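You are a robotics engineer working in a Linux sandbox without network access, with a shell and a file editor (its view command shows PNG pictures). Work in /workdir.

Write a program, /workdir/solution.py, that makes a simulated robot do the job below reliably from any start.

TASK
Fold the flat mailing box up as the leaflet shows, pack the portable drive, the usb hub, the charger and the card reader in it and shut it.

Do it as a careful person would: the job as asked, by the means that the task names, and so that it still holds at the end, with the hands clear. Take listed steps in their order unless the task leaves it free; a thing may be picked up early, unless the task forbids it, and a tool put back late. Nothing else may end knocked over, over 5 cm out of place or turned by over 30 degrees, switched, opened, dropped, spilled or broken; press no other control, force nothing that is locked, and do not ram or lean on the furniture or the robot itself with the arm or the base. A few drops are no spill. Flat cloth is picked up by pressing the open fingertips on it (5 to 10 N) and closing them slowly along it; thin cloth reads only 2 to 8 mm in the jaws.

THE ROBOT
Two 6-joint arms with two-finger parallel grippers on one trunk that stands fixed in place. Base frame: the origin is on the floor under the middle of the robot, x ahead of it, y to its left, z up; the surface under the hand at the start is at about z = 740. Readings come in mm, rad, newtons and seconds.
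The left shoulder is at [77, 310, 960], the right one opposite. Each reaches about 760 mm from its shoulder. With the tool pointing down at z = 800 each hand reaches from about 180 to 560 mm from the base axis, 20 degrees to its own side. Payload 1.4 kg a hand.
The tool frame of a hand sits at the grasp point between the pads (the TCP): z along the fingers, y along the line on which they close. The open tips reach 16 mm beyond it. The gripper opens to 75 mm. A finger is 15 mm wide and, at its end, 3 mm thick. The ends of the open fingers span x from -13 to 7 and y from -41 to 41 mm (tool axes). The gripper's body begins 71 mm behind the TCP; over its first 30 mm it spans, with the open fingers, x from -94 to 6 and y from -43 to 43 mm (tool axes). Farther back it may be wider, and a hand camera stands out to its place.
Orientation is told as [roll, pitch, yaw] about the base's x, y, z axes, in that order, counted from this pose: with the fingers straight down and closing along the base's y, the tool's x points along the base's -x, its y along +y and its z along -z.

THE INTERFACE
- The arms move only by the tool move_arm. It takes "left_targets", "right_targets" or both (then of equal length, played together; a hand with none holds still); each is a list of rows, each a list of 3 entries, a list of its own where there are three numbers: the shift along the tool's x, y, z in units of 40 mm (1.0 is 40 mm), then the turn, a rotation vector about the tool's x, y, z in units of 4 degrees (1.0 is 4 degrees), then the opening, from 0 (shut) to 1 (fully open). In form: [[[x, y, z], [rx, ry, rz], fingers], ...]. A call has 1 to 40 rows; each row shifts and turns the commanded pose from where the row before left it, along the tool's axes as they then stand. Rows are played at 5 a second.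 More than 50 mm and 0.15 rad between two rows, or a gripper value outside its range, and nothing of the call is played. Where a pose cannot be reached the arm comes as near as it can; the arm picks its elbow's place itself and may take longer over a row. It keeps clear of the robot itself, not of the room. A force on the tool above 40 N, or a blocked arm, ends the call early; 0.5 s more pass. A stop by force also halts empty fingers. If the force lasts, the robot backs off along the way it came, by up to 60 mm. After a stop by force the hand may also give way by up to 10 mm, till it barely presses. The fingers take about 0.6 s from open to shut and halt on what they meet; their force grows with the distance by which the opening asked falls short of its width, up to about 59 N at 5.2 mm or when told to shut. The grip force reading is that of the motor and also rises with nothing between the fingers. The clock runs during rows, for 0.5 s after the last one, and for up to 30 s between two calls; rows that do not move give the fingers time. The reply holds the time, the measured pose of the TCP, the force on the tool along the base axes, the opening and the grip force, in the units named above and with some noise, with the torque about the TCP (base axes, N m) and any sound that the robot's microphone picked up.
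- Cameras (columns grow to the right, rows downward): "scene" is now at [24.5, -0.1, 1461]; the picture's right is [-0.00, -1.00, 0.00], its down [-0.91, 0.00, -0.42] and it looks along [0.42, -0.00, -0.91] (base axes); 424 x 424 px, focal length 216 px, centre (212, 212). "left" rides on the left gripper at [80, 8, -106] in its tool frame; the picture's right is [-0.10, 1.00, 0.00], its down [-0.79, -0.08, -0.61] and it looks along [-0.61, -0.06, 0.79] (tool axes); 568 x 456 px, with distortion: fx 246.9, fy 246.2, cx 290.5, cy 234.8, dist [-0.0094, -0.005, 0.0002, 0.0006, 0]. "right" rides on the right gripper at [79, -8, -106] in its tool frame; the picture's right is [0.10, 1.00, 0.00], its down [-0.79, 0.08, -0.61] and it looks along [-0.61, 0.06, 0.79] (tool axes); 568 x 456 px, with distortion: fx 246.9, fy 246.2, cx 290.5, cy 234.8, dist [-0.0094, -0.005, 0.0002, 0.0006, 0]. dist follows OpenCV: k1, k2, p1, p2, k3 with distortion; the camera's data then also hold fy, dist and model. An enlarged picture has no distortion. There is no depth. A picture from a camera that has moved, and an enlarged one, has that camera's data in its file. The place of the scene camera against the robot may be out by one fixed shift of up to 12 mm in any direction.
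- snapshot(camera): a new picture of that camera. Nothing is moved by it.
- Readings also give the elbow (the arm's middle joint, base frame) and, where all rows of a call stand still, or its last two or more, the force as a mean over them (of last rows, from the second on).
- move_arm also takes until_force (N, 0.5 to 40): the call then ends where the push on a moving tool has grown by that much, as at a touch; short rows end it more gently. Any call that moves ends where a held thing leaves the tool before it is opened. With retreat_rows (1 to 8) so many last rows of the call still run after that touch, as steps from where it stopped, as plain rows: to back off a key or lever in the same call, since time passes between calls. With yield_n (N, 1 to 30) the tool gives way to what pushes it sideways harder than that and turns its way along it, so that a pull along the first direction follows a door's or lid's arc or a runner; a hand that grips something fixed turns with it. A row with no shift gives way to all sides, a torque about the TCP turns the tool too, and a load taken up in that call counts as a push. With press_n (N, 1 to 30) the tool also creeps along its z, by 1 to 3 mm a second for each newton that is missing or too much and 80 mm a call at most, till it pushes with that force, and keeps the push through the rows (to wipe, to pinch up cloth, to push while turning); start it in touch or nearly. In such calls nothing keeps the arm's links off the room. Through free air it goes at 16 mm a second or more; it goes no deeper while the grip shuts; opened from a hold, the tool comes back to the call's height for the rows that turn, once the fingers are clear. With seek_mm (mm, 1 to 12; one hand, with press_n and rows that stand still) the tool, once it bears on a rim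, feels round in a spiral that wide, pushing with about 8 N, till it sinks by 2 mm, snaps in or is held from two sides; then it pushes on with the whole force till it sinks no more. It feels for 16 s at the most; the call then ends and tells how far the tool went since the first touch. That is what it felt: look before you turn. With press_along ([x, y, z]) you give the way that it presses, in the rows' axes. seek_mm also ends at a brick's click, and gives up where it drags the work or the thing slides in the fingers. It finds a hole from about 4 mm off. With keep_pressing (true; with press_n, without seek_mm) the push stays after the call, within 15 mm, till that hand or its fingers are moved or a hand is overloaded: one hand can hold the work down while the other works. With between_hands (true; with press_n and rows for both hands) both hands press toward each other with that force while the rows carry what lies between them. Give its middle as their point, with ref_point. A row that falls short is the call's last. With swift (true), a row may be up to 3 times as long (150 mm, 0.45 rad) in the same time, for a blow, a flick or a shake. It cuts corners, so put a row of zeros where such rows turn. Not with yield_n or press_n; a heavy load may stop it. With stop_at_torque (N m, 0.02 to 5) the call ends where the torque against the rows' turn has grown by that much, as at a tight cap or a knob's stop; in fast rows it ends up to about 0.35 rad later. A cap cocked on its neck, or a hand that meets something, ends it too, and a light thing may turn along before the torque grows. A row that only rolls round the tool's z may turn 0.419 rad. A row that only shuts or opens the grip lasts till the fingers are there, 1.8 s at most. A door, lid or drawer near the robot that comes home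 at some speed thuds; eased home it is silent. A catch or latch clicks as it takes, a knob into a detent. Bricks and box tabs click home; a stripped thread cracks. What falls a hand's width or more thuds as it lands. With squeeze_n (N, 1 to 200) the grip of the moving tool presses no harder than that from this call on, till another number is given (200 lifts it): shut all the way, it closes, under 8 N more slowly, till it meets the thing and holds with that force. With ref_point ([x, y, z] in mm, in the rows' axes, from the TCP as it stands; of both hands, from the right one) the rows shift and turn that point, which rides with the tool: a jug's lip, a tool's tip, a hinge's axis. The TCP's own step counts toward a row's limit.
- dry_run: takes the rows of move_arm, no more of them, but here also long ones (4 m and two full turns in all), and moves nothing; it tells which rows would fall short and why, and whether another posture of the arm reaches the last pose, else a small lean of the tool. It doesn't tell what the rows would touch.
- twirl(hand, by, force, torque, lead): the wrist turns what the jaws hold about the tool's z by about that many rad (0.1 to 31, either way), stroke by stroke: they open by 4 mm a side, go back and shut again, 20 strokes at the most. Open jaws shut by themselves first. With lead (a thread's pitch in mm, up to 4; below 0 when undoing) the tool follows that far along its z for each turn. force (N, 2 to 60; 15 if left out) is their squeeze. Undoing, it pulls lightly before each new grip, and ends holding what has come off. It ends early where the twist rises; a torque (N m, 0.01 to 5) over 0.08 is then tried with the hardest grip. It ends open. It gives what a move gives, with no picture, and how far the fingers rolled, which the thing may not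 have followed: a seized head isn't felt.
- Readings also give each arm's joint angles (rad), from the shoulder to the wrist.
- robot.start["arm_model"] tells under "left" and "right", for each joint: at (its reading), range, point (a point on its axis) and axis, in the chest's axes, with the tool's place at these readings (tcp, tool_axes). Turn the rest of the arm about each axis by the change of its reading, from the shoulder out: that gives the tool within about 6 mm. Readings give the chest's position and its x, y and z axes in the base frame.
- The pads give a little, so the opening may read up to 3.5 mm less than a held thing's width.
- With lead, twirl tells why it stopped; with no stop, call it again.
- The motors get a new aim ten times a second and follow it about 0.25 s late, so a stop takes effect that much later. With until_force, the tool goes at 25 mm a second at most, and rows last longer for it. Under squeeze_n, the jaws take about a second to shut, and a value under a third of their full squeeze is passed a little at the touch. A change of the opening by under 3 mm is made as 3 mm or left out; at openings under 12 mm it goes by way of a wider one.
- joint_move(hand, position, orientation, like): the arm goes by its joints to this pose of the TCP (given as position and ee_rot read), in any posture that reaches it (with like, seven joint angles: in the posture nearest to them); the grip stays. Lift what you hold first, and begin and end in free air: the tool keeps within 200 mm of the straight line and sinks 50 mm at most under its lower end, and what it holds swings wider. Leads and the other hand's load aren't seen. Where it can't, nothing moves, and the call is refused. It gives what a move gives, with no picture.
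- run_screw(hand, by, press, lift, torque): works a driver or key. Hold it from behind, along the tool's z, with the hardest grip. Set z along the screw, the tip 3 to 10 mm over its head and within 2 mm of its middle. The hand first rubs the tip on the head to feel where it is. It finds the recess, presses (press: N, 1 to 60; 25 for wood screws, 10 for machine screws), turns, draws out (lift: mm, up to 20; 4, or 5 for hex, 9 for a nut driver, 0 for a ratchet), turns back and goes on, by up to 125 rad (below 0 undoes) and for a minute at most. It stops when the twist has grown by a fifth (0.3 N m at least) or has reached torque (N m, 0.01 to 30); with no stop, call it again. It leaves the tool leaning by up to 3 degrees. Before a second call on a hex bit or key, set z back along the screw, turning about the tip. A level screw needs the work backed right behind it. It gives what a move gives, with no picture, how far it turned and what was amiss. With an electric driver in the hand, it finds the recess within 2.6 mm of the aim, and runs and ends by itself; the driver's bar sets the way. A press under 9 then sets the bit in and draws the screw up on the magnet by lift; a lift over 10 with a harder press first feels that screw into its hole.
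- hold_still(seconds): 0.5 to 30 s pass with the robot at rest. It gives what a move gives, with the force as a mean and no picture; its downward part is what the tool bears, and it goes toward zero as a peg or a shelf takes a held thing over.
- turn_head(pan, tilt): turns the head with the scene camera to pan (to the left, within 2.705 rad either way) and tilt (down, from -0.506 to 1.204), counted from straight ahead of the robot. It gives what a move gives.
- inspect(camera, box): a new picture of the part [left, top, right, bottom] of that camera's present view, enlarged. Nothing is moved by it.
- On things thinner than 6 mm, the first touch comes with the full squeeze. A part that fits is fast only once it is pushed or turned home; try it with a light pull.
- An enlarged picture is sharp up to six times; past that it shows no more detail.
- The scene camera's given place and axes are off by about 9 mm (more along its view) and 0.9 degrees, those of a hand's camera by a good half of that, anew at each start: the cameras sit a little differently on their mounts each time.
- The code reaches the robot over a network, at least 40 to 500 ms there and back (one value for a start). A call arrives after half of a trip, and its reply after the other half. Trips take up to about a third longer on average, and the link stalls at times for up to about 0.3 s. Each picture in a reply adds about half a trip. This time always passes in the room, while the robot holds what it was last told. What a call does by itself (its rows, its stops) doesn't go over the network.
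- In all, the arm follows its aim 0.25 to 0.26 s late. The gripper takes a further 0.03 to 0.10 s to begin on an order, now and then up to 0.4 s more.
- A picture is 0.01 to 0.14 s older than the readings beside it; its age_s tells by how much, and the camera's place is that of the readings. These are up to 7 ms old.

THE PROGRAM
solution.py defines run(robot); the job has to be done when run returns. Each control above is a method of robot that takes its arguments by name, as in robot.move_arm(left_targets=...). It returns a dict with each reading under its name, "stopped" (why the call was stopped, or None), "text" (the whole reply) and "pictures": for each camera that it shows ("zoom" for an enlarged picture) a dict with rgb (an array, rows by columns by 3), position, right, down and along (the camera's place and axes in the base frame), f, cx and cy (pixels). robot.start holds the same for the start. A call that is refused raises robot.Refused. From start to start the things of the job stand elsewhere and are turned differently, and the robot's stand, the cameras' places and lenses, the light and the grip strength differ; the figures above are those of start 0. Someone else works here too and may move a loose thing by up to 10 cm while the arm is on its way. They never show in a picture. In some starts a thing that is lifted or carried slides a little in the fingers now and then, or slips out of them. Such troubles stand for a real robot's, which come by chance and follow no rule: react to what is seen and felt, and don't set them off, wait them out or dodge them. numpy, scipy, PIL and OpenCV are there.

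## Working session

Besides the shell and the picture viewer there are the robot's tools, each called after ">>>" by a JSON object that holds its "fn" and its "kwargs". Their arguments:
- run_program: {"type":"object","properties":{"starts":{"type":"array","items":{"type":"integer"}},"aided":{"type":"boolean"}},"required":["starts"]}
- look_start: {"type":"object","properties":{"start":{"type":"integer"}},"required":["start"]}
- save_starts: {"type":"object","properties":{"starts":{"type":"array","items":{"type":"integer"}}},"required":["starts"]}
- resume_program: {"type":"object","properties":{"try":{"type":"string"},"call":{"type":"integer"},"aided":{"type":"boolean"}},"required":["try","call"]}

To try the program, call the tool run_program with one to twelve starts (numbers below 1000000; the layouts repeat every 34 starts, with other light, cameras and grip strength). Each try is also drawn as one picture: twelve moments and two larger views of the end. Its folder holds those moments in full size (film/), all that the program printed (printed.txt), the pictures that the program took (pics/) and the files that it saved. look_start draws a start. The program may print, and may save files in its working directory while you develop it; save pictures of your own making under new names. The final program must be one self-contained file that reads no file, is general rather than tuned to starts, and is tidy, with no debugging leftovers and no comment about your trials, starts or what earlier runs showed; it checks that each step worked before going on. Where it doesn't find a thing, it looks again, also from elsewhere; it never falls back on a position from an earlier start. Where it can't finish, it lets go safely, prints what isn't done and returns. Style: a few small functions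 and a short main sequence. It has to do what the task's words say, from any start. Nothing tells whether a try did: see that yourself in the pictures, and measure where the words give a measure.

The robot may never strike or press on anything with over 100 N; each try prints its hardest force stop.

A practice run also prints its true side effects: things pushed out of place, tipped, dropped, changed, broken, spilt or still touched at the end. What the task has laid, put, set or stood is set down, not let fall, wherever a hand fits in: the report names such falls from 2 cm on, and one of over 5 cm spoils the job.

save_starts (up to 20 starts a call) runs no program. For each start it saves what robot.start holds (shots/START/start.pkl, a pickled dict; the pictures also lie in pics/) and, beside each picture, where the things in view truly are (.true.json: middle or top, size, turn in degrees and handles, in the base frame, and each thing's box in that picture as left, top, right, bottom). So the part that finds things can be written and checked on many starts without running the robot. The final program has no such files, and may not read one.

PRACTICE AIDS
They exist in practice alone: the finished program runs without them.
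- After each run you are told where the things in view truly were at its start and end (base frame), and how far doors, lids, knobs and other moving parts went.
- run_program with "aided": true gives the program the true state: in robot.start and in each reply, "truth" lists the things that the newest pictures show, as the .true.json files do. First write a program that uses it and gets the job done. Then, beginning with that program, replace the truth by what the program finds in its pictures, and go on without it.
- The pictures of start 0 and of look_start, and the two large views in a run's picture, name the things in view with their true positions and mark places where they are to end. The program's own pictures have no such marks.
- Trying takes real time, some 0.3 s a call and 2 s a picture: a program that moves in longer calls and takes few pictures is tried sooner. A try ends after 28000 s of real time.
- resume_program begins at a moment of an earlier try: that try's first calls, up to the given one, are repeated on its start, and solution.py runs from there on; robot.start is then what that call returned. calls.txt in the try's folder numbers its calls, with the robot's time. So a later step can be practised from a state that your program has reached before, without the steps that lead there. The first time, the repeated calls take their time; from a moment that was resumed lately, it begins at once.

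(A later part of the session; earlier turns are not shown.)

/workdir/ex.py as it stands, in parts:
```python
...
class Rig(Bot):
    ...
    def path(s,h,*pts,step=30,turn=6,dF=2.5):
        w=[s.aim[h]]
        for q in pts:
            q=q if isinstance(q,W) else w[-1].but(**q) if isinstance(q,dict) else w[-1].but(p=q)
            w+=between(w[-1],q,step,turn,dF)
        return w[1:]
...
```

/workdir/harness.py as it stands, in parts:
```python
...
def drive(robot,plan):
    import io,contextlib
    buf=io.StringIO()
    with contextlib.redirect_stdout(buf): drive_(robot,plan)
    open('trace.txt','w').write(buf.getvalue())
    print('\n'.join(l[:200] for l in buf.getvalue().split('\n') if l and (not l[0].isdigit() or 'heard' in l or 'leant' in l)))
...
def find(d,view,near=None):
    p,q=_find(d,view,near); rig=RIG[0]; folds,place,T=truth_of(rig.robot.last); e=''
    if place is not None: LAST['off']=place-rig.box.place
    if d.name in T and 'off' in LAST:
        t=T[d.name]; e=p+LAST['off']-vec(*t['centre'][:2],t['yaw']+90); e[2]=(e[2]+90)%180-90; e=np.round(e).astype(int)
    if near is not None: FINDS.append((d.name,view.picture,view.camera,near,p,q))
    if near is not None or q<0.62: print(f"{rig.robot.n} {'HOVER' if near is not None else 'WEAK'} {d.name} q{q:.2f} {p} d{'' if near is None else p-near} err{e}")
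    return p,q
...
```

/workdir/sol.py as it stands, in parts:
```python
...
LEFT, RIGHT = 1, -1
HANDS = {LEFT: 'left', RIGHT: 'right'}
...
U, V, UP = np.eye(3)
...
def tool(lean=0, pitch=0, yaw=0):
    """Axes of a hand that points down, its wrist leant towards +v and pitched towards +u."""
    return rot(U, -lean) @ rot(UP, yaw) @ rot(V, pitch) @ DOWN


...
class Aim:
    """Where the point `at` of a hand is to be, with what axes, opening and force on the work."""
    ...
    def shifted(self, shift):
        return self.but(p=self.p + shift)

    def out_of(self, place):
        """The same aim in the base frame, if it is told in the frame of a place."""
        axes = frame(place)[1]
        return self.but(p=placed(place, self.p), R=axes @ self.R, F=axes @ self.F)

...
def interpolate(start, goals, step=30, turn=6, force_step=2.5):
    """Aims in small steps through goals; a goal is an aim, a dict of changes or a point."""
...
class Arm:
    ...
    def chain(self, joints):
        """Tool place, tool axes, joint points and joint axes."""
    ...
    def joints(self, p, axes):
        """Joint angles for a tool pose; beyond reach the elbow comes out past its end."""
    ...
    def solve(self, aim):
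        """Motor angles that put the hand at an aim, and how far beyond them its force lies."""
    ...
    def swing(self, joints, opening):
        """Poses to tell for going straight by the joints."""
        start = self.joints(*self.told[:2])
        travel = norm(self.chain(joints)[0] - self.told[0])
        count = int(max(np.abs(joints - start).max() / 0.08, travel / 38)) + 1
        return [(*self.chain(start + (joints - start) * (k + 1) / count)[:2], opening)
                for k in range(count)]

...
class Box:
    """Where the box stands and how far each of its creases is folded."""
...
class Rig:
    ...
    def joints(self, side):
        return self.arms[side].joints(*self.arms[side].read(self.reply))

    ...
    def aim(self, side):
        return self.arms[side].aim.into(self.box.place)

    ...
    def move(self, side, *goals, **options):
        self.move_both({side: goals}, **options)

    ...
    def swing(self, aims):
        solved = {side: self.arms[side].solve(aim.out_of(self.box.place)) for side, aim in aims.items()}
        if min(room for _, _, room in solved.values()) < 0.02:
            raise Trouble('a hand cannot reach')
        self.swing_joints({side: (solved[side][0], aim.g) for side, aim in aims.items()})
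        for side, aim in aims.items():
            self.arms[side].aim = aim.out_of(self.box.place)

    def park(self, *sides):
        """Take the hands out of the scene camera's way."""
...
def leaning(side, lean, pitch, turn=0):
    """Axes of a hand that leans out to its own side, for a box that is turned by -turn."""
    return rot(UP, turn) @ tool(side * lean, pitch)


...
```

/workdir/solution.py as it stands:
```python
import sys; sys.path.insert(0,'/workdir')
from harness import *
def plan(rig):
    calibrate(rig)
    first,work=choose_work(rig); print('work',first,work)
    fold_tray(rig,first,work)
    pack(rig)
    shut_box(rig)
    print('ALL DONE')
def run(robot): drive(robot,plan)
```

>>> {"fn": "run_program", "kwargs": {"starts": [1,3,5,9], "aided": true}}

```text
start 1: the program ran to its end; ended at 628 s after 318 calls; force stops 0; side effects: parcel front is still touched; parcel inner is still touched; picture: runs/077_start1/film.png
truly, at the start (base frame, mm): flat mailing box middle [379.0, 31.0, 741.0], turned -93.0 degrees; portable drive middle [301.0, 248.0, 748.0], turned 171.0 degrees; flat mailing box inside top [381.0, 31.0, 743.0], turned -93.0 degrees; usb hub middle [391.0, 274.0, 749.0], turned -171.0 degrees; charger middle [383.0, -193.0, 750.0], turned -93.0 degrees; card reader middle [550.0, -190.0, 748.0], turned 34.0 degrees; flat mailing box right front ear middle [276.0, -87.0, 741.0], turned to -0.0 degrees (shut 90.0, open 0.0); flat mailing box right side middle [372.0, -93.0, 741.0], turned to 0.0 degrees (shut 90.0, open 0.0); flat mailing box front wall middle [285.0, 36.0, 741.0], turned to -0.0 degrees (shut 90.0, open 0.0); flat mailing box wall top middle [259.0, 38.0, 741.0], turned to -0.0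 degrees (shut 90.0, open 0.0); flat mailing box inner wall middle [234.0, 39.0, 741.0], turned to -0.0 degrees (shut 90.0, open 0.0); flat mailing box right back ear middle [466.0, -98.0, 741.0], turned to 0.0 degrees (shut 90.0, open 0.0); flat mailing box left front ear middle [290.0, 160.0, 741.0], turned to -0.0 degrees (shut 90.0, open 0.0); flat mailing box back wall middle [474.0, 26.0, 741.0], turned to -0.0 degrees (shut 90.0, open 0.0); flat mailing box left side middle [386.0, 155.0, 741.0], turned to 0.0 degrees (shut 90.0, open 0.0); flat mailing box right lid wing middle [559.0, -93.0, 741.0], turned to 0.0 degrees (shut 90.0, open 0.0)
truly, at the end (base frame, mm): flat mailing box middle [275.0, -466.0, 896.0], turned 162.0 degrees; portable drive middle [301.0, 248.0, 748.0], turned 171.0 degrees; usb hub middle [391.0, 274.0, 749.0], turned -171.0 degrees; charger middle [383.0, -193.0, 750.0], turned -93.0 degrees; card reader middle [550.0, -190.0, 748.0], turned 34.0 degrees; flat mailing box right front ear middle [257.0, -398.0, 972.0], turned to 89.5 degrees (shut 90.0, open 0.0); flat mailing box right side middle [203.0, -449.0, 970.0], turned to 88.2 degrees (shut 90.0, open 0.0); flat mailing box front wall middle [317.0, -414.0, 932.0], turned to 88.4 degrees (shut 90.0, open 0.0); flat mailing box inner wall middle [312.0, -426.0, 932.0], turned to 91.0 degrees (shut 90.0, open 0.0); flat mailing box wall top middle [325.0, -427.0, 950.0], turned to 73.2 degrees (shut 90.0, open 0.0); flat mailing box right back ear middle [193.0, -513.0, 940.0], turned to 92.9 degrees (shut 90.0, open 0.0); flat mailing box left front ear middle [374.0, -437.0, 892.0], turned to 89.5 degrees (shut 90.0, open 0.0); flat mailing box back wall middle [232.0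, -546.0, 872.0], turned to -1.0 degrees (shut 90.0, open 0.0); flat mailing box left side middle [366.0, -503.0, 859.0], turned to 88.1 degrees (shut 90.0, open 0.0); flat mailing box left back ear middle [315.0, -554.0, 856.0], turned to 91.0 degrees (shut 90.0, open 0.0); air bulb middle [295.0, 485.0, 784.0], turned -90.0 degrees
truly, parts that move: flat mailing box right front ear turns from 90 (shut) to 0 (open) degrees: -0 at the start, -52.1 to 157.4 on the way, 89.5 at the end; flat mailing box right side turns from 90 (shut) to 0 (open) degrees: 0 at the start, 0 to 154.3 on the way, 88.2 at the end; flat mailing box front wall turns from 90 (shut) to 0 (open) degrees: -0 at the start, -0 to 101.1 on the way, 88.4 at the end; flat mailing box wall top turns from 90 (shut) to 0 (open) degrees: -0 at the start, -0 to 98.4 on the way, 73.2 at the end; flat mailing box inner wall turns from 90 (shut) to 0 (open) degrees: -0 at the start, -0 to 110.9 on the way, 91 at the end; flat mailing box right back ear turns from 90 (shut) to 0 (open) degrees: 0 at the start, -52 to 172.1 on the way, 92.9 at the end; flat mailing box left front ear turns from 90 (shut) to 0 (open) degrees: -0 at the start, -37.8 to 153.4 on the way, 89.5 at the end; flat mailing box back wall turns from 90 (shut) to 0 (open) degrees: -0 at the start, -1 to 0.4 on the way, -1 at the end
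  return _nanquantile_unchecked(
work 1 [372.  25.   0.]
   TROUBLE in play: a pose was out of reach
rolling the inner wall over: a pose was out of reach
ENDED IndexError('index -1 is out of bounds for axis 0 with size 0') [('plan', 6), ('fold_tray', 1680), ('ensure', 1653), ('attempt', 749), ('look', 66), ('look', 733), ('fit', 59), ('fit', 506), ('ca
end t=626 calls=318 real=953 cpu=42

start 3: the program ran to its end; ended at 306 s after 201 calls; force stops 0; side effects: none; picture: runs/077_start3/film.png
truly, at the start (base frame, mm): flat mailing box middle [348.0, 3.0, 741.0], turned -66.0 degrees; portable drive middle [285.0, 271.0, 748.0], turned -176.0 degrees; flat mailing box inside top [350.0, 4.0, 743.0], turned -66.0 degrees; usb hub middle [583.0, 273.0, 749.0], turned -127.0 degrees; charger middle [342.0, -235.0, 750.0], turned 131.0 degrees; card reader middle [574.0, -212.0, 748.0], turned 97.0 degrees; flat mailing box left back ear middle [383.0, 154.0, 741.0], turned to 0.0 degrees (shut 90.0, open 0.0); flat mailing box right front ear middle [311.0, -150.0, 741.0], turned to -0.0 degrees (shut 90.0, open 0.0); flat mailing box right side middle [399.0, -110.0, 741.0], turned to 0.0 degrees (shut 90.0, open 0.0); flat mailing box left side middle [297.0, 116.0, 741.0], turned to 0.0 degrees (shut 90.0, open 0.0); flat mailing box left lid wing middle [472.0, 183.0, 741.0], turned to 0.0 degrees (shut 90.0, open 0.0); flat mailing box back wall middle [434.0, 41.0, 741.0], turned to -0.0 degrees (shut 90.0, open 0.0); flat mailing box right back ear middle [484.0, -72.0, 741.0], turned to 0.0 degrees (shut 90.0, open 0.0); flat mailing box front wall middle [262.0, -36.0, 741.0], turned to -0.0 degrees (shut 90.0, open 0.0);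 flat mailing box wall top middle [239.0, -46.0, 741.0], turned to -0.0 degrees (shut 90.0, open 0.0); flat mailing box left front ear middle [209.0, 77.0, 741.0], turned to -0.0 degrees (shut 90.0, open 0.0)
truly, at the end (base frame, mm): flat mailing box middle [349.0, 2.0, 741.0], turned -66.0 degrees; portable drive middle [285.0, 271.0, 748.0], turned -176.0 degrees; flat mailing box inside top [350.0, 2.0, 743.0], turned -66.0 degrees; usb hub middle [583.0, 273.0, 749.0], turned -127.0 degrees; charger middle [342.0, -235.0, 750.0], turned 131.0 degrees; card reader middle [574.0, -212.0, 748.0], turned 97.0 degrees; air bulb middle [245.0, 485.0, 784.0], turned -90.0 degrees; key brush middle [245.0, 545.0, 781.0], turned -90.0 degrees; purple cloth middle [446.0, 396.0, 760.0], its own corners [[392.0, 322.0, 742.0], [460.0, 369.0, 741.0], [571.0, 391.0, 741.0], [341.0, 477.0, 741.0]], 31% lying open; lens pen middle [245.0, 605.0, 773.0], turned -90.0 degrees; flat mailing box right front ear middle [310.0, -151.0, 742.0], turned to 0.0 degrees (shut 90.0, open 0.0); flat mailing box left back ear middle [387.0, 148.0, 756.0], turned to 0.1 degrees (shut 90.0, open 0.0); flat mailing box left side middle [301.0, 110.0, 756.0], turned to 41.2 degrees (shut 90.0, open 0.0); supply tester middle [170.0, -660.0, 751.0], turned -176.0 degrees; flat mailing box left lid wing middle [474.0, 181.0, 742.0], turned to -0.0 degrees (shut 90.0, open 0.0); flat mailing box left front ear middle [213.0, 71.0, 756.0], turned to 0.0 degrees (shut 90.0, open 0.0)
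truly, parts that move: flat mailing box left back ear turns from 90 (shut) to 0 (open) degrees: 0 at the start, 0 to 0.1 on the way, 0.1 at the end; flat mailing box right front ear turns from 90 (shut) to 0 (open) degrees: -0 at the start, -0 to -0 on the way, 0 at the end; flat mailing box right side turns from 90 (shut) to 0 (open) degrees: 0 at the start, 0 to 0.1 on the way, 0.1 at the end; flat mailing box left side turns from 90 (shut) to 0 (open) degrees: 0 at the start, 0 to 54.8 on the way, 41.2 at the end; flat mailing box left lid wing turns from 90 (shut) to 0 (open) degrees: 0 at the start, 0 to 0 on the way, -0 at the end; flat mailing box back wall turns from 90 (shut) to 0 (open) degrees: -0 at the start, -0 to 0.1 on the way, 0 at the end; flat mailing box right back ear turns from 90 (shut) to 0 (open) degrees: 0 at the start, 0 to 0.1 on the way, 0.1 at the end; flat mailing box front wall turns from 90 (shut) to 0 (open) degrees: -0 at the start, -0 to -0 on the way, 0 at the end
work 1 [351.   0.   0.]
   TROUBLE in play: a pose was out of reach
folding the side walls up: a pose was out of reach
   TROUBLE in play: a pose was out of reach
folding the side walls up: a pose was out of reach
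   TROUBLE in play: a pose was out of reach
folding the side walls up: a pose was out of reach
   TROUBLE in play: a pose was out of reach
folding the side walls up: a pose was out of reach
ENDED GiveUp('folding the side walls up') [('plan', 6), ('fold_tray', 1669), ('ensure', 1655)]
end t=306 calls=201 real=452 cpu=27

start 5: the program ran to its end; ended at 827 s after 455 calls; force stops 0; side effects: parcel front is still touched; parcel inner is still touched; picture: runs/077_start5/film.png
truly, at the start (base frame, mm): flat mailing box middle [388.0, -51.0, 741.0], turned -98.0 degrees; portable drive middle [416.0, 201.0, 748.0], turned -176.0 degrees; flat mailing box inside top [389.0, -51.0, 743.0], turned -98.0 degrees; usb hub middle [665.0, 155.0, 749.0], turned -63.0 degrees; charger middle [440.0, -249.0, 750.0], turned 108.0 degrees; card reader middle [304.0, -256.0, 748.0], turned 10.0 degrees; flat mailing box left front ear middle [308.0, 85.0, 741.0], turned to -0.0 degrees (shut 90.0, open 0.0); flat mailing box left side middle [404.0, 72.0, 741.0], turned to 0.0 degrees (shut 90.0, open 0.0); flat mailing box right side middle [371.0, -174.0, 741.0], turned to 0.0 degrees (shut 90.0, open 0.0); flat mailing box right front ear middle [276.0, -161.0, 741.0], turned to -0.0 degrees (shut 90.0, open 0.0); flat mailing box front wall middle [294.0, -39.0, 741.0], turned to -0.0 degrees (shut 90.0, open 0.0); flat mailing box wall top middle [269.0, -35.0, 741.0], turned to -0.0 degrees (shut 90.0, open 0.0); flat mailing box inner wall middle [243.0, -32.0, 741.0], turned to -0.0 degrees (shut 90.0, open 0.0); flat mailing box right back ear middle [464.0, -186.0, 741.0], turned to 0.0 degrees (shut 90.0, open 0.0); flat mailing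 box left back ear middle [497.0, 60.0, 741.0], turned to 0.0 degrees (shut 90.0, open 0.0); flat mailing box back wall middle [481.0, -63.0, 741.0], turned to -0.0 degrees (shut 90.0, open 0.0)
truly, at the end (base frame, mm): flat mailing box middle [284.0, -471.0, 912.0], turned 161.0 degrees; portable drive middle [416.0, 201.0, 748.0], turned -176.0 degrees; flat mailing box inside top [284.0, -473.0, 913.0], turned 161.0 degrees; usb hub middle [665.0, 155.0, 749.0], turned -63.0 degrees; charger middle [440.0, -249.0, 750.0], turned 108.0 degrees; card reader middle [304.0, -256.0, 748.0], turned 10.0 degrees; flat mailing box right front ear middle [253.0, -400.0, 981.0], turned to 89.5 degrees (shut 90.0, open 0.0); flat mailing box right side middle [199.0, -450.0, 969.0], turned to 88.5 degrees (shut 90.0, open 0.0); flat mailing box front wall middle [319.0, -418.0, 955.0], turned to 88.2 degrees (shut 90.0, open 0.0); flat mailing box inner wall middle [315.0, -431.0, 954.0], turned to 94.0 degrees (shut 90.0, open 0.0); flat mailing box wall top middle [323.0, -431.0, 975.0], turned to 68.1 degrees (shut 90.0, open 0.0); flat mailing box right back ear middle [194.0, -515.0, 940.0], turned to 93.5 degrees (shut 90.0, open 0.0); flat mailing box back wall middle [245.0, -551.0, 883.0], turned to -1.1 degrees (shut 90.0, open 0.0); flat mailing box left side middle [379.0, -511.0, 896.0], turned to 88.4 degrees (shut 90.0, open 0.0); flat mailing box left back ear middle [329.0, -561.0, 884.0], turned to 91.5 degrees (shut 90.0, open 0.0); air bulb middle [295.0, 435.0, 784.0], turned -90.0 degrees
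truly, parts that move: flat mailing box left front ear turns from 90 (shut) to 0 (open) degrees: -0 at the start, -36.1 to 155.5 on the way, 89.4 at the end; flat mailing box left side turns from 90 (shut) to 0 (open) degrees: 0 at the start, 0 to 149.6 on the way, 88.4 at the end; flat mailing box right side turns from 90 (shut) to 0 (open) degrees: 0 at the start, 0 to 151.7 on the way, 88.5 at the end; flat mailing box right front ear turns from 90 (shut) to 0 (open) degrees: -0 at the start, -42.5 to 153.5 on the way, 89.5 at the end; flat mailing box front wall turns from 90 (shut) to 0 (open) degrees: -0 at the start, -0 to 98.4 on the way, 88.2 at the end; flat mailing box wall top turns from 90 (shut) to 0 (open) degrees: -0 at the start, -0.1 to 97.5 on the way, 68.1 at the end; flat mailing box inner wall turns from 90 (shut) to 0 (open) degrees: -0 at the start, -0 to 112.6 on the way, 94 at the end; flat mailing box right back ear turns from 90 (shut) to 0 (open) degrees: 0 at the start, -42.5 to 172.1 on the way, 93.5 at the end
  return _nanquantile_unchecked(
work -1 [372. -50.   0.]
moving the usb hub: it is not where it was
moving the usb hub: it is not where it was
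moving the usb hub: it is not where it was
moving the usb hub: it is not where it was
moving the usb hub: it is not where it was
moving the usb hub: it is not where it was
moving the usb hub: it is not where it was
moving the usb hub: it is not where it was
moving the usb hub: it is not where it was
moving the usb hub: it is not where it was
moving the usb hub: it is not where it was
moving the usb hub: it is not where it was
moving the usb hub: it is not where it was
moving the usb hub: it is not where it was
moving the usb hub: it is not where it was
moving the usb hub: it is not where it was
   TROUBLE in play: a pose was out of reach
rolling the inner wall over: a pose was out of reach
ENDED IndexError('index -1 is out of bounds for axis 0 with size 0') [('plan', 6), ('fold_tray', 1680), ('ensure', 1653), ('attempt', 749), ('look', 66), ('look', 733), ('fit', 59), ('fit', 506), ('ca
end t=826 calls=455 real=1213 cpu=84

start 9: the program ran to its end; ended at 653 s after 331 calls; force stops 1, the hardest at 40 N; side effects: parcel front is still touched; parcel inner is still touched; picture: runs/077_start9/film.png
truly, at the start (base frame, mm): flat mailing box middle [419.0, 22.0, 741.0], turned -120.0 degrees; portable drive middle [367.0, 247.0, 748.0], turned -98.0 degrees; flat mailing box inside top [420.0, 21.0, 743.0], turned -120.0 degrees; usb hub middle [573.0, 193.0, 749.0], turned -77.0 degrees; charger middle [293.0, -268.0, 750.0], turned -20.0 degrees; card reader middle [467.0, -271.0, 748.0], turned -17.0 degrees; key brush middle [295.0, 495.0, 781.0], turned -90.0 degrees; air bulb middle [295.0, 435.0, 784.0], turned -90.0 degrees; lens pen middle [295.0, 555.0, 773.0], turned -90.0 degrees; flat mailing box right side middle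 [357.0, -86.0, 741.0], turned to 0.0 degrees (shut 90.0, open 0.0); flat mailing box right front ear middle [273.0, -38.0, 741.0], turned to -0.0 degrees (shut 90.0, open 0.0); flat mailing box right back ear middle [439.0, -132.0, 741.0], turned to 0.0 degrees (shut 90.0, open 0.0); flat mailing box front wall middle [337.0, 69.0, 741.0], turned to -0.0 degrees (shut 90.0, open 0.0); flat mailing box wall top middle [314.0, 82.0, 741.0], turned to -0.0 degrees (shut 90.0, open 0.0); flat mailing box right lid wing middle [524.0, -169.0, 741.0], turned to 0.0 degrees (shut 90.0, open 0.0); flat mailing box back wall middle [501.0, -24.0, 741.0], turned to -0.0 degrees (shut 90.0, open 0.0)
truly, at the end (base frame, mm): flat mailing box middle [280.0, -447.0, 893.0], turned 169.0 degrees; portable drive middle [367.0, 247.0, 748.0], turned -98.0 degrees; usb hub middle [376.0, 336.0, 751.0], turned -79.0 degrees; charger middle [293.0, -268.0, 750.0], turned -20.0 degrees; card reader middle [467.0, -271.0, 748.0], turned -17.0 degrees; flat mailing box right front ear middle [257.0, -386.0, 972.0], turned to 89.5 degrees (shut 90.0, open 0.0); flat mailing box right side middle [209.0, -442.0, 969.0], turned to 88.2 degrees (shut 90.0, open 0.0); flat mailing box front wall middle [317.0, -393.0, 930.0], turned to 88.3 degrees (shut 90.0, open 0.0); flat mailing box inner wall middle [314.0, -406.0, 929.0], turned to 90.9 degrees (shut 90.0, open 0.0); flat mailing box wall top middle [327.0, -406.0, 948.0], turned to 72.2 degrees (shut 90.0, open 0.0); flat mailing box right back ear middle [205.0, -506.0, 937.0], turned to 91.3 degrees (shut 90.0, open 0.0); flat mailing box back wall middle [245.0, -531.0, 867.0], turned to -0.2 degrees (shut 90.0, open 0.0); flat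 mailing box left side middle [372.0, -472.0, 851.0], turned to 88.2 degrees (shut 90.0, open 0.0); flat mailing box left back ear middle [328.0, -529.0, 848.0], turned to 92.0 degrees (shut 90.0, open 0.0); air bulb middle [295.0, 435.0, 784.0], turned -90.0 degrees; key brush middle [295.0, 495.0, 781.0], turned -90.0 degrees
truly, parts that move: flat mailing box right side turns from 90 (shut) to 0 (open) degrees: 0 at the start, 0 to 152.6 on the way, 88.2 at the end; flat mailing box right front ear turns from 90 (shut) to 0 (open) degrees: -0 at the start, -46.1 to 154.5 on the way, 89.5 at the end; flat mailing box right back ear turns from 90 (shut) to 0 (open) degrees: 0 at the start, -46.1 to 172 on the way, 91.3 at the end; flat mailing box front wall turns from 90 (shut) to 0 (open) degrees: -0 at the start, -0 to 96.8 on the way, 88.3 at the end; flat mailing box wall top turns from 90 (shut) to 0 (open) degrees: -0 at the start, -0 to 98.8 on the way, 72.2 at the end; flat mailing box right lid wing turns from 90 (shut) to 0 (open) degrees: 0 at the start, 0 to 0.2 on the way, 0.2 at the end; flat mailing box back wall turns from 90 (shut) to 0 (open) degrees: -0 at the start, -0.5 to 0.4 on the way, -0.2 at the end; flat mailing box left front ear turns from 90 (shut) to 0 (open) degrees: -0 at the start, -37.2 to 152.8 on the way, 89.5 at the end
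  return _nanquantile_unchecked(
work -1 [372.  25.   0.]
   TROUBLE in play: stopped in row 3 (right hand): the force on the tool passed its limit at 40 N (the readings are from after the stop); the commanded pose is now the measured one
folding the side walls up: stopped in row 3 (right hand): the force on the tool passed its limit at 40 N (the readings are from after the stop); the commanded pose is now the measured one
   TROUBLE in play: a pose was out of reach
rolling the inner wall over: a pose was out of reach
ENDED IndexError('index -1 is out of bounds for axis 0 with size 0') [('plan', 6), ('fold_tray', 1680), ('ensure', 1653), ('attempt', 749), ('look', 66), ('look', 733), ('fit', 59), ('fit', 506), ('ca
end t=650 calls=331 real=988 cpu=43
```

```bash
cd /workdir && grep -n "TROUBLE" -B12 -A6 runs/077_start1/trace.txt | cut -c1-260; echo; grep -n "TROUBLE" -B12 -A6 runs/077_start3/trace.txt | cut -c1-300 | head -50
```

```text
133-298 lead_inner_wall:1186 r[-33 -69 30] lag[-3 -1 1] F[1 -1 5] o49.7 RS=90 WT=98 IW=21 GAP24
134-299 lead_inner_wall:1186 r[-36 -69 26] lag[-4 -1 -1] F[2 0 6] o49.7 IW=29 GAP23
135-300 lead_inner_wall:1186 r[-39 -69 23] lag[-4 -1 -1] F[3 0 5] o49.8 IW=36 GAP22
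136-301 lead_inner_wall:1186 r[-44 -69 19] lag[-3 -1 0] F[3 0 5] o49.8 IW=45 GAP21
137-302 lead_inner_wall:1186 r[-48 -69 17] lag[-3 -1 -1] F[5 1 2] o49.9 IW=54 GAP21
138-303 squeeze_double_wall:1210 r[-45 -69 8] lag[-1 -1 -2] F[3 0 3] o49.8 IW=57 GAP21
139-304 squeeze_double_wall:1212 r[-47 -69 8] lag[1 -1 -2] F[3 0 2] o40.0  GAP21
140-305 squeeze_double_wall:1212 r[-49 -68 8] lag[3 -2 -2] F[2 -2 2] o32.4 IW=60 @371,33,-1 GAP21
141-306 squeeze_double_wall:1215 r[-66 -68 9] lag[5 -2 -2] F[-3 1 2] o8.5 IW=110 WT=70 RS=88 GAP21
142-307 squeeze_double_wall:1215 r[-68 -67 10] lag[0 -3 -3] F[1 3 1] o8.5  GAP19
143-308 squeeze_double_wall:1215 r[-68 -67 10] lag[0 -3 -3] F[2 2 2] o8.5  GAP19
144-309 roll_front:1224 l[22 109 80] lag[0 1 0] F[0 0 -1] @369,38,2 
145:   TROUBLE in play: a pose was out of reach
146-310 reach_over:949   left hand out of reach, approached as far as the arm can: row 4 (row 4: the arm would meet the other arm; short by 19.0 mm and 0.035 rad)
147-rolling the inner wall over: a pose was out of reach
148-311 let_go:699 l[-53 88 190] lag[-2 -16 -115] F[0 0 -1]  
149-313 let_go:699 r[-65 -64 123] lag[-4 -6 -116] F[0 0 -2] o20.5 RFE=90 FW=88 IW=93 @362,34,3 tilt19 
150-315 park:688 IW=91 WT=73 @276,-466,-108 tilt37 
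151-316 t626 LOOK q0.00 [811.8  25.8   0.1] true-[-536.8 -491.8 -108.1] FW=52(88) 0.4s

2-4 t4 LOOK q0.74 [354.    0.   23.8] true-[-6.   3.   0.2]  0.3s
3-5 t4 LOOK q0.77 [354.5   0.2  23.8] true-[-6.5  2.8  0.2]  0.2s
4-73 t92 LOOK q0.77 [354.8   0.5  23.8] true-[-6.8  2.5  0.2]  0.2s
5-141 t183 LOOK q0.76 [354.2   0.2  23.8] true-[-6.2  2.8  0.2]  0.2s
6-work 1 [351.   0.   0.]
7-145 hold_down:955 r[0 -58 11] lag[0 0 0] F[0 -1 0]  
8-146 hold_down:956 r[-5 -59 -3] lag[5 1 6] F[1 0 21]  
9-148 come_down:965 l[-2 155 8] lag[2 0 2] F[1 -1 1]  
10-149 touch_table:971 l[-4 157 -1] lag[4 -10 1] F[0 2 5]  
11-150 pry_side:1036 l[-1 142 0] lag[1 5 -1] F[-3 14 5] r[-4 -55 -3] lag[4 -3 5] F[2 -6 22]  
12-151 pry_side:1037 l[27 47 46] lag[-27 85 -13] F[2 -2 0] LS=9 
13-152 pry_side:1039 l[1 155 20] lag[-1 0 0] F[1 -1 -1] r[-8 -60 -4] lag[8 2 7] F[2 1 22]  
14:   TROUBLE in play: a pose was out of reach
15-153 fold_side:1054 l[1 157 6] lag[0 0 0] F[0 0 -1]   left hand out of reach, approached as far as the arm can: row 5 (row 5: the arm would meet the robot's body; short by 8.0 mm and 0.07 rad)
16-folding the side walls up: a pose was out of reach
17-154 let_go:699 l[-6 180 118] lag[7 -22 -112] F[-1 1 0]  
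18-156 let_go:699 r[-25 -70 108] lag[25 12 -105] F[1 0 0]  
19-159 t222 LOOK q0.77 [340.4   3.4  23.6] true-[ 8.6 -1.4  0.4] LS=14(9) LFE=6(0) LBE=-3(0) 1.2s
20-161 hold_down:955 r[0 -62 11] lag[0 4 0] F[1 0 0]  
21-162 hold_down:956 r[-7 -62 -4] lag[7 4 6] F[2 1 20]  
22-164 come_down:965 l[-1 156 11] lag[1 -1 -1] F[0 1 1]  
23-165 touch_table:971 l[-3 159 -1] lag[3 -12 1] F[0 2 4]  
24-166 pry_side:1036 l[1 142 0] lag[-1 5 -1] F[0 14 3] r[-5 -58 -3] lag[5 0 5] F[2 -5 22]  
25-167 pry_side:1037 l[27 44 55] lag[-27 88 -22] F[0 1 0] LS=55 
26-168 pry_side:1039 l[1 151 20] lag[-1 4 0] F[1 0 0] r[-7 -62 -4] lag[7 4 6] F[2 0 21] LS=41 
27:   TROUBLE in play: a pose was out of reach
28-169 fold_side:1054 l[-1 158 6] lag[0 0 0] F[1 0 1]   left hand out of reach, approached as far as the arm can: row 5 (row 5: the arm would meet the robot's body; short by 7.0 mm and 0.052 rad)
29-folding the side walls up: a pose was out of reach
30-170 let_go:699 l[-7 180 117] lag[5 -22 -111] F[1 0 -1]  
31-172 let_go:699 r[-21 -74 109] lag[21 16 -106] F[-1 1 -2]  
32-175 t257 LOOK q0.78 [340.4   3.2  23.2] true-[ 8.6 -1.2  0.8] LS=44(41) LFE=0(0) LBE=2(0) 1.1s
33-177 hold_down:955 r[0 -60 12] lag[0 2 -1] F[0 0 1]  
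34-178 hold_down:956 r[-7 -61 -3] lag[7 3 6] F[2 0 21]  
35-180 come_down:965 l[-1 153 9] lag[1 2 1] F[0 0 0]  
36-181 touch_table:971 l[-4 156 -1] lag[4 -9 1] F[1 2 5]  
37:   TROUBLE in play: a pose was out of reach
38-182 fold_side:1054 l[-3 159 1] lag[0 0 0] F[-1 1 2]   left hand out of reach, approached as far as the arm can: row 5 (row 5: the arm would meet the robot's body; short by 2.0 mm and 0.105 rad)
39-folding the side walls up: a pose was out of reach
40-183 let_go:699 l[-5 177 112] lag[2 -17 -111] F[1 0 0]  
41-185 let_go:699 r[-21 -71 109] lag[21 13 -106] F[0 1 -1]  
42-188 t282 LOOK q0.78 [340.4   3.2  23.2] true-[ 8.6 -1.2  0.8] LS=44(41) LFE=0(0) LBE=2(0) 0.7s
43-190 hold_down:955 r[0 -60 10] lag[0 2 1] F[-1 0 0]  
44-191 hold_down:956 r[-6 -60 -4] lag[6 2 6] F[2 1 20]  
45-193 come_down:965 l[-2 156 11] lag[2 -1 -1] F[1 0 1]  
46-194 touch_table:971 l[-3 159 -1] lag[3 -12 1] F[-1 2 4]  
47:   TROUBLE in play: a pose was out of reach
48-195 fold_side:1054 l[-2 162 0] lag[0 0 0] F[0 1 3]   left hand out of reach, approached as far as the arm can: row 5 (row 5: the arm would meet the robot's body; short by 2.0 mm and 0.105 rad)
49-folding the side walls up: a pose was out of reach
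50-196 let_go:699 l[-7 180 114] lag[5 -19 -114] F[-1 0 -1]  
51-198 let_go:699 r[-22 -71 108] lag[22 13 -106] F[0 0 -2]  
```

```bash
cd /workdir && grep -n "TROUBLE" -B12 -A6 runs/077_start9/trace.txt | cut -c1-300; grep -n "HOVER\|WEAK" runs/077_start5/trace.txt | head -8;  grep -n "TROUBLE" -B5 -A3 runs/077_start5/trace.txt | cut -c1-300
```

```text
9-148 carry:1410 l[51 225 6] lag[1 2 0] F[1 0 1] o53.9  
10-149 carry:1411 l[50 227 4] lag[3 0 2] F[1 0 3] o31.1 hub:573,196,9,y-78 
11-150 carry:1415 l[49 227 31] lag[3 0 3] F[3 1 -1] o31.1 hub:572,195,33,y-78,t1 
12-151 carry:1415 l[-193 251 34] lag[2 2 0] F[1 1 -1] o31.1 hub:374,336,38,y-77 
13-152 carry:1415 l[-192 252 7] lag[1 1 -1] F[-1 -1 2] o31.1 hub:376,336,12,y-78,t1 
14-153 carry:1420 l[-191 251 7] lag[1 1 0] F[0 -1 5] o31.1  
15-154 carry:1421 l[-195 251 4] lag[4 2 2] F[-1 0 2] o38.1  
16-155 carry:1422 l[-191 252 97] lag[1 1 -1] F[0 0 0] o38.1  
17-157 t249 LOOK q0.88 [415.1  24.5 -29.4] true-[ 3.9 -2.5 -0.6]  0.4s
18-160 hold_down:955 l[-1 57 11] lag[1 1 1] F[0 0 2]  
19-161 hold_down:956 l[-3 59 -1] lag[3 -1 4] F[0 0 22]  
20-163 come_down:965 r[-1 -156 8] lag[1 1 2] F[1 0 0]  
21:   TROUBLE in play: stopped in row 3 (right hand): the force on the tool passed its limit at 40 N (the readings are from after the stop); the commanded pose is now the measured one
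22-164 touch_table:971 r[-2 -163 1] lag[0 0 0] F[-1 0 0]   stopped in row 3 (right hand): the force on the tool passed its limit at 40 N (the readings are from after the stop); the commanded pose is now the measured one
23-folding the side walls up: stopped in row 3 (right hand): the force on the tool passed its limit at 40 N (the readings are from after the stop); the commanded pose is now the measured one
24-165 let_go:699 l[7 71 181] lag[-7 -13 -179] F[-1 0 -1]  
25-167 let_go:699 r[-2 -162 114] lag[0 -1 -113] F[0 0 -1]  
26-170 t276 LOOK q0.88 [414.4  23.5 -29.2] true-[ 3.6 -2.5 -0.8] RS=4(0) RFE=5(nan) RBE=-1(0) 0.7s
27-172 hold_down:955 l[-1 60 11] lag[1 -2 1] F[1 1 0]  
--
140-311 lead_inner_wall:1186 r[-32 -71 44] lag[0 1 -1] F[1 0 6] o50.0 RFE=108 RS=89 WT=80 FW=91 LS=89 LFE=108 GAP23
141-312 lead_inner_wall:1186 r[-37 -71 32] lag[3 1 5] F[2 0 6] o50.0 RFE=95 RS=92 WT=97 IW=18 LS=92 LFE=95 GAP18
142-313 lead_inner_wall:1186 r[-41 -71 26] lag[1 1 -1] F[3 0 6] o50.0 RFE=93 IW=30 LFE=93 GAP16
143-314 lead_inner_wall:1186 r[-48 -71 19] lag[3 1 1] F[4 -1 6] o50.0 WT=99 IW=47 GAP15
144-315 lead_inner_wall:1186 r[-52 -71 17] lag[-2 1 -2] F[4 1 5] o50.0 RFE=91 IW=57 LFE=91 GAP15
145-316 squeeze_double_wall:1210 r[-48 -71 8] lag[2 1 -2] F[3 0 2] o50.0  GAP13
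146-317 squeeze_double_wall:1212 r[-50 -70 9] lag[4 0 -3] F[4 -1 1] o40.2 FW=89 IW=59 GAP13
147-318 squeeze_double_wall:1212 r[-52 -70 9] lag[6 0 -3] F[2 0 0] o32.5 IW=61 WT=97 GAP13
148-319 squeeze_double_wall:1215 r[-66 -72 11] lag[5 2 -4] F[-2 1 2] o8.4 IW=110 RS=88 WT=70 LS=88 GAP13
149-320 squeeze_double_wall:1215 r[-68 -70 11] lag[0 0 -4] F[3 3 2] o8.4  GAP13
150-321 squeeze_double_wall:1215 r[-68 -70 11] lag[0 0 -4] F[2 2 1] o8.4  GAP13
151-322 roll_front:1224 l[21 109 79] lag[1 1 1] F[0 0 0] @372,28,-3 
152:   TROUBLE in play: a pose was out of reach
153-323 reach_over:949   left hand out of reach, approached as far as the arm can: row 4 (row 4: the arm would meet the other arm; short by 18.0 mm and 0.035 rad)
154-rolling the inner wall over: a pose was out of reach
155-324 let_go:699 l[-55 86 191] lag[-1 -13 -116] F[0 0 -1]  
156-326 let_go:699 r[-73 -72 128] lag[5 2 -121] F[0 0 -1] o20.6 RFE=89 IW=92 @359,17,-2 tilt20 
157-328 park:688 WT=72 @280,-448,-101 tilt40 
158-329 t650 LOOK q0.00 [853.2  24.5  -4.3] true-[-573.2 -472.5  -96.8] FW=52(88) 0.3s
7:146 HOVER usb hub q0.00 [667.5 143.   24. ] d[-1.   0.  -1.5] err[ 3  0 -3]
11:155 HOVER usb hub q0.00 [668.  143.5  24. ] d[-0.5  0.5 -1.5] err[ 3  1 -4]
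15:164 HOVER usb hub q0.00 [667.5 142.5  24. ] d[-1.  -0.5 -1.5] err[ 3  0 -4]
19:173 HOVER usb hub q0.00 [667.5 143.   24. ] d[-1.   0.  -1.5] err[ 3  1 -3]
36:199 HOVER usb hub q0.00 [667.5 142.5  24.8] d[-1.  -0.5 -0.8] err[ 3  0 -3]
40:208 HOVER usb hub q0.00 [668.  142.   25.5] d[-0.5 -1.   0. ] err[ 3  0 -2]
44:217 HOVER usb hub q0.00 [668. 143.  24.] d[-0.5  0.  -1.5] err[ 3  1 -4]
48:226 HOVER usb hub q0.00 [667.5 143.   24. ] d[-1.   0.  -1.5] err[ 3  1 -4]
197-442 squeeze_double_wall:1212 r[-51 -70 8] lag[5 0 -2] F[2 0 3] o32.3  GAP13
198-443 squeeze_double_wall:1215 r[-69 -69 9] lag[8 -1 -2] F[-3 3 1] o8.4 IW=112 FW=90 WT=68 GAP12
199-444 squeeze_double_wall:1215 r[-70 -68 9] lag[1 -2 -2] F[1 1 1] o8.4  GAP12
200-445 squeeze_double_wall:1215 r[-70 -68 9] lag[1 -2 -2] F[2 1 0] o8.4  GAP12
201-446 roll_front:1224 l[21 113 79] lag[1 -3 1] F[0 0 -1] @365,-35,-2 
202:   TROUBLE in play: a pose was out of reach
203-447 reach_over:949  GAP31 left hand out of reach, approached as far as the arm can: row 4 (row 4: the arm would meet the other arm; short by 19.0 mm and 0.035 rad)
204-rolling the inner wall over: a pose was out of reach
205-448 let_go:699 l[-56 86 189] lag[2 -12 -116] F[0 0 -1]  
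```

```bash
cd /workdir && cat coll.py; grep -h -A7 "squeeze_double_wall.*o[78]\.[0-9]" runs/07[0-4]*/trace.txt runs/06*/trace.txt | grep -v "squeeze_double" | cut -c1-200 | head -30; cat fake2.py
```

```text
from cal import *
def chain(a,b,r,n): return [(*(A(*a)+(A(*b)-A(*a))*k),r) for k in np.linspace(0,1,n)]
HAND=np.array(chain((-44,0,-166),(-44,0,-105),36,4)+chain((-20,-25,-86),(-20,25,-86),24,3)+chain((-72,-25,-86),(-72,25,-86),24,3)+chain((0,0,-150),(70,0,-115),13,5)+[(82,0,-108,26)]+chain((0,0,10),(-30,0,-55),10,4))
def balls(h,a):
    p,R,pts,ax=fk(h,a,True)
    return np.r_[np.c_[p+HAND[:,:3]@R.T,HAND[:,3]],chain(pts[2],pts[3],42,8),chain(pts[3],pts[4],48,3)]
def gap(al,ar,who=False):
    L,R=balls('left',al),balls('right',ar); D=np.linalg.norm(L[:,None,:3]-R[:,:3],axis=2)-L[:,None,3]-R[:,3]
    return (D.min(),np.unravel_index(D.argmin(),D.shape)) if who else D.min()
if __name__=='__main__':
    import sys
    for run in sys.argv[1:]:
        log,ml=pickle.load(open(f'runs/{run}_start0/log.pkl','rb')); cur={}; out=[]
        for h in SIGN:
            if log: cur[h]=ik(h,*readpose(log[0]['read'],h))[0]
        for h,ac,am,F,T in ml:
            cur[h]=am
            if len(cur)==2: g,w=gap(cur['left'],cur['right'],True); out.append(f'{g:.0f}({w[0]},{w[1]})')
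        print(run,' '.join(out))
46 lift_off:864 l[44 12 82] lag[-2 0 -2] F[0 1 -1] @349,-39,1 tilt1 
   TROUBLE in play: a pose was out of reach
47 reach_over:853 @347,-38,2  left hand out of reach, approached as far as the arm can: row 4 (row 4: the arm would meet the other arm; short by 18.0 mm and 0.035 rad) the right forearm leant on somet
ENDED Trouble('a pose was out of reach') [('plan', 5), ('roll_front', 1127), ('hold_down', 858), ('reach_over', 853), ('swing', 575), ('swing_joints', 567), ('play', 36), ('play', 549)]
end t=580 calls=47 real=129 cpu=2
--
47 roll_front:1126 l[38 112 79] lag[-3 -2 1] F[1 0 -1] LBE=86 @347,-37,3 
49 hold_down:859 l[-65 71 57] lag[-2 -1 2] F[0 0 1]  
50 hold_down:860 l[-65 73 45] lag[-2 -3 5] F[-3 3 29] @347,-37,3 tilt1 
51 roll_front:1129 r[-68 -69 7] lag[-1 -1 0] F[1 0 10] o9.0 IW=93 WT=88 @347,-37,2 tilt1  heard: click, click
52 roll_front:1129 r[-68 -68 7] lag[0 -2 0] F[2 1 9] o9.3 IW=89 WT=91 
53 roll_front:1129 r[-68 -68 6] lag[0 -2 1] F[0 0 9] o9.3 IW=88 WT=93 
54 roll_front:1129 r[-68 -68 6] lag[0 -2 1] F[0 -2 9] o9.3  
"""offline stand-in for the robot (ideal arms, still pictures)"""
import sys,pickle,runpy,os,numpy as np,cv2
sys.path.insert(0,'/workdir')
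from sol import *
class Fake:
    class Refused(Exception): pass
    def __init__(s,n=0):
        s.start=pickle.load(open(f'/workdir/shots/{n}/start.pkl','rb')); s.r={k:v for k,v in s.start.items() if k not in('pictures','truth')}; s.r.update(text='t:',stopped=None)
        s.P={h:[vec(*s.r[h+'_position']),Rotation.from_euler('xyz',s.r[h+'_ee_rot']).as_matrix()@DOWN] for h in('left','right')}
    def move_arm(s,**k):
        r=dict(s.r); n=0
        for h in s.P:
            rows=k.get(h+'_targets',[]); assert len(rows)<=40 and (not rows or n in(0,len(rows))); n=max(n,len(rows))
            for d,w,g in rows:
                p,R=s.P[h]; assert norm(d)*40<=50 and np.radians(norm(w)*4)<=0.15 and 0<=g<=1,(d,w)
                s.P[h]=[p+R@vec(*d)*40,R@rot(w,4)]; r[h+'_opening']=75*g
            r[h+'_position']=s.P[h][0].tolist(); r[h+'_ee_rot']=Rotation.from_matrix(s.P[h][1]@DOWN).as_euler('xyz').tolist()
        r['t']+=0.8+0.2*n; s.r=r; return r
    def joint_move(s,hand,position,orientation,like): return s.r
    def hold_still(s,seconds): s.r=dict(s.r,t=s.r['t']+seconds); return s.r
    def turn_head(s,pan,tilt): return s.r
    def snapshot(s,camera): return dict(pictures=s.start['pictures'])
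    def inspect(s,camera,box):
        p=dict(s.start['pictures'][camera]); k=424/(box[2]-box[0]); assert min(box)>=0 and max(box)<=424
        p.update(rgb=cv2.resize(p['rgb'][box[1]:box[3],box[0]:box[2]],(424,424),interpolation=cv2.INTER_CUBIC),f=p['f']*k,cx=(p['cx']-box[0])*k,cy=(p['cy']-box[1])*k)
        return dict(pictures={'zoom':p})
if __name__=='__main__':
    os.chdir('/workdir/tmp'); runpy.run_path('/workdir/solution.py')['run'](Fake(int(sys.argv[1]) if len(sys.argv)>1 else 0))
```

```bash
cd /workdir && cp solution.py tmp/full_plan.py && cat > solution.py <<'E'
import sys; sys.path.insert(0,'/workdir')
from harness import *
import re
def plan(rig):
    VERBOSE[0]=0
    rig.box=Box((372,25,0)); rig.park(); H=120
    def probe(side,goal):
        arm=rig.arms[side]; way=interpolate(rig.aim(side),[goal],step=3)
        poses=[(*arm.chain(arm.solve(a.out_of(rig.box.place))[0])[:2],a.g) for a in way]
        rows=[r for r,_ in arm.rows(poses)][:40]
        t=rig.robot.robot.dry_run(**{HANDS[side]+'_targets':rows})['text']
        m=re.search(r'row (\d+)',t)
        if not m: return None,t[:100]
        k=int(m.group(1))-1; j=arm.solve(way[k].out_of(rig.box.place))[0]; js={side:j,-side:rig.joints(-side)}
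        g,w=coll.gap(js[LEFT],js[RIGHT],True)
        return np.round(way[k].p-H*UP),f'gap {g:.0f} {int(w[0]),int(w[1])}',t[t.find('row'):][:90]
    rig.swing({RIGHT:Aim((-68,-70,7+H),tool(yaw=90),8)})
    for lean,pitch in((15,5),(22,5),(27,0)):
      for u in (-67,-20,42):
        for z in (5,50,75,100):
            a=Aim((u,110,z+H),leaning(LEFT,lean,pitch)); rig.swing({LEFT:a.shifted(40*V)}); rig.move(LEFT,a)
            print('P',lean,u,z,*probe(LEFT,a.shifted(-117*V)))
def run(robot): drive(robot,plan)
E
```

```text
(no output)
```

>>> {"fn": "run_program", "kwargs": {"starts": [0]}}

```text
start 0: the program ran to its end; ended at 109 s after 110 calls; force stops 0; side effects: none; picture: runs/078_start0/film.png
truly, at the start (base frame, mm): flat mailing box middle [350.0, -32.0, 741.0], turned -90.0 degrees; portable drive middle [295.0, 263.0, 748.0], turned -107.0 degrees; flat mailing box inside top [352.0, -32.0, 743.0], turned -90.0 degrees; usb hub middle [529.0, 177.0, 749.0], turned -27.0 degrees; charger middle [278.0, -281.0, 750.0], turned 28.0 degrees; card reader middle [498.0, -258.0, 748.0], turned -143.0 degrees; key brush middle [245.0, 445.0, 781.0], turned -90.0 degrees; lens pen middle [245.0, 505.0, 773.0], turned -90.0 degrees; flat mailing box right side middle [350.0, -156.0, 741.0], turned to 0.0 degrees (shut 90.0, open 0.0); flat mailing box right front ear middle [253.0, -156.0, 741.0], turned to -0.0 degrees (shut 90.0, open 0.0); air bulb middle [245.0, 385.0, 784.0], turned -90.0 degrees; flat mailing box front wall middle [256.0, -32.0, 741.0], turned to -0.0 degrees (shut 90.0, open 0.0); flat mailing box wall top middle [230.0, -32.0, 741.0], turned to -0.0 degrees (shut 90.0, open 0.0); flat mailing box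 inner wall middle [205.0, -32.0, 741.0], turned to 0.0 degrees (shut 90.0, open 0.0); flat mailing box right back ear middle [444.0, -156.0, 741.0], turned to 0.0 degrees (shut 90.0, open 0.0); flat mailing box back wall middle [445.0, -32.0, 741.0], turned to -0.0 degrees (shut 90.0, open 0.0)
truly, at the end (base frame, mm): flat mailing box middle [350.0, -32.0, 741.0], turned -90.0 degrees; portable drive middle [295.0, 263.0, 748.0], turned -107.0 degrees; flat mailing box inside top [352.0, -32.0, 743.0], turned -90.0 degrees; usb hub middle [529.0, 177.0, 749.0], turned -27.0 degrees; charger middle [278.0, -281.0, 750.0], turned 28.0 degrees; flat mailing box front wall middle [256.0, -32.0, 741.0], turned to -0.0 degrees (shut 90.0, open 0.0); flat mailing box wall top middle [230.0, -32.0, 741.0], turned to -0.0 degrees (shut 90.0, open 0.0); flat mailing box inner wall middle [205.0, -32.0, 741.0], turned to 0.0 degrees (shut 90.0, open 0.0); flat mailing box right side middle [350.0, -156.0, 741.0], turned to 0.0 degrees (shut 90.0, open 0.0); flat mailing box right front ear middle [253.0, -156.0, 741.0], turned to -0.0 degrees (shut 90.0, open 0.0); flat mailing box back wall middle [445.0, -32.0, 741.0], turned to -0.0 degrees (shut 90.0, open 0.0); flat mailing box left side middle [351.0, 92.0, 741.0], turned to 0.0 degrees (shut 90.0, open 0.0); flat mailing box left front ear middle [254.0, 92.0, 741.0], turned to -0.0 degrees (shut 90.0, open 0.0); flat mailing box right back ear middle [444.0, -156.0, 741.0], turned to 0.0 degrees (shut 90.0, open 0.0); flat mailing box left back ear middle [444.0, 92.0, 741.0], turned to 0.0 degrees (shut 90.0, open 0.0); flat mailing box lid middle [534.0, -32.0, 741.0], turned to -0.0 degrees (shut 90.0, open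 0.0)
truly, parts that move: flat mailing box right side turns from 90 (shut) to 0 (open) degrees: 0 at the start, 0 to 0 on the way, 0 at the end; flat mailing box right front ear turns from 90 (shut) to 0 (open) degrees: -0 at the start, -0 to -0 on the way, -0 at the end; flat mailing box front wall turns from 90 (shut) to 0 (open) degrees: -0 at the start, -0 to -0 on the way, -0 at the end; flat mailing box wall top turns from 90 (shut) to 0 (open) degrees: -0 at the start, -0 to -0 on the way, -0 at the end; flat mailing box inner wall turns from 90 (shut) to 0 (open) degrees: 0 at the start, 0 to 0 on the way, 0 at the end; flat mailing box right back ear turns from 90 (shut) to 0 (open) degrees: 0 at the start, 0 to 0 on the way, 0 at the end; flat mailing box back wall turns from 90 (shut) to 0 (open) degrees: -0 at the start, -0 to -0 on the way, -0 at the end; flat mailing box left front ear turns from 90 (shut) to 0 (open) degrees: -0 at the start, -0 to -0 on the way, -0 at the end
.] gap -1 (15, 9) row 37, 38 (row 37: the arm would meet the other arm; short by 3.0 mm and 0.0 rad; no clea
P 22 -20 50 [-20.  29.  50.] gap 28 (17, 7) row 27, 29 (row 27: the arm would meet the other arm; short by 4.0 mm and 0.0 rad; no clea
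P 22 -20 75 [-20.  53.  75.] gap 32 (16, 7) row 19, 22, 23, 24, 27, 29, 31, 34, 37, 38 (row 19: the arm would meet the other arm; shor
P 22 -20 100 [-20.  53. 100.] gap 25 (16, 7) row 19, 22, 23, 24, 27, 29, 31, 34, 37, 38 (row 19: the arm would meet the other arm; shor
P 22 42 5 None every row is in reach
P 22 42 50 [42.  8. 50.] gap 20 (15, 30) row 34, 37, 38 (row 34: the arm would meet the other arm; short by 3.0 mm and 0.0 rad; no 
P 22 42 75 [42.  8. 75.] gap 19 (15, 30) row 34, 37, 38 (row 34: the arm would meet the other arm; short by 3.0 mm and 0.0 rad; no 
P 22 42 100 [ 42.  -1. 100.] gap 10 (15, 29) row 37, 38 (row 37: the arm would meet the other arm; short by 3.0 mm and 0.0 rad; no clea
P 27 -67 5 [-67.   8.   5.] gap -17 (4, 7) row 34, 37, 38 (row 34: the arm would meet the other arm; short by 3.0 mm and 0.0 rad; no 
P 27 -67 50 [-67.  41.  50.] gap 29 (4, 7) row 23, 24, 27, 29, 31, 34, 37, 38 (row 23: the arm would meet the other arm; short by 3.0
P 27 -67 75 [-67.  53.  75.] gap 27 (16, 8) row 19, 22, 23, 24, 27, 29, 31, 34, 37, 38 (row 19: the arm would meet the other arm; shor
P 27 -67 100 [-67.  59. 100.] gap 26 (16, 8) row 17, 19, 22, 23, 24, 27, 29, 31, 34, 37, 38 (row 17: the arm would meet the other arm; 
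P 27 -20 5 [-20.  -1.   5.] gap 0 (4, 7) row 37, 38 (row 37: the arm would meet the other arm; short by 3.0 mm and 0.0 rad; no clea
P 27 -20 50 [-20.  29.  50.] gap 28 (17, 7) row 27, 29, 31, 34, 37, 38 (row 27: the arm would meet the other arm; short by 4.0 mm and 
P 27 -20 75 [-20.  53.  75.] gap 31 (16, 7) row 19, 22, 23, 24, 27, 29, 31, 34, 37, 38 (row 19: the arm would meet the other arm; shor
P 27 -20 100 [-20.  53. 100.] gap 25 (16, 7) row 19, 22, 23, 24, 27, 29, 31, 34, 37, 38 (row 19: the arm would meet the other arm; shor
P 27 42 5 None every row is in reach
P 27 42 50 [42. -1. 50.] gap 17 (15, 30) row 37, 38 (row 37: the arm would meet the other arm; short by 3.0 mm and 0.0 rad; no clea
P 27 42 75 [42. -1. 75.] gap 12 (15, 30) row 37, 38 (row 37: the arm would meet the other arm; short by 3.0 mm and 0.0 rad; no clea
P 27 42 100 [ 42.  -4. 100.] gap 11 (15, 29) row 38 (row 38: the arm would meet the other arm; short by 3.0 mm and 0.0 rad; no clear po
end t=109 calls=74 real=147 cpu=5
```

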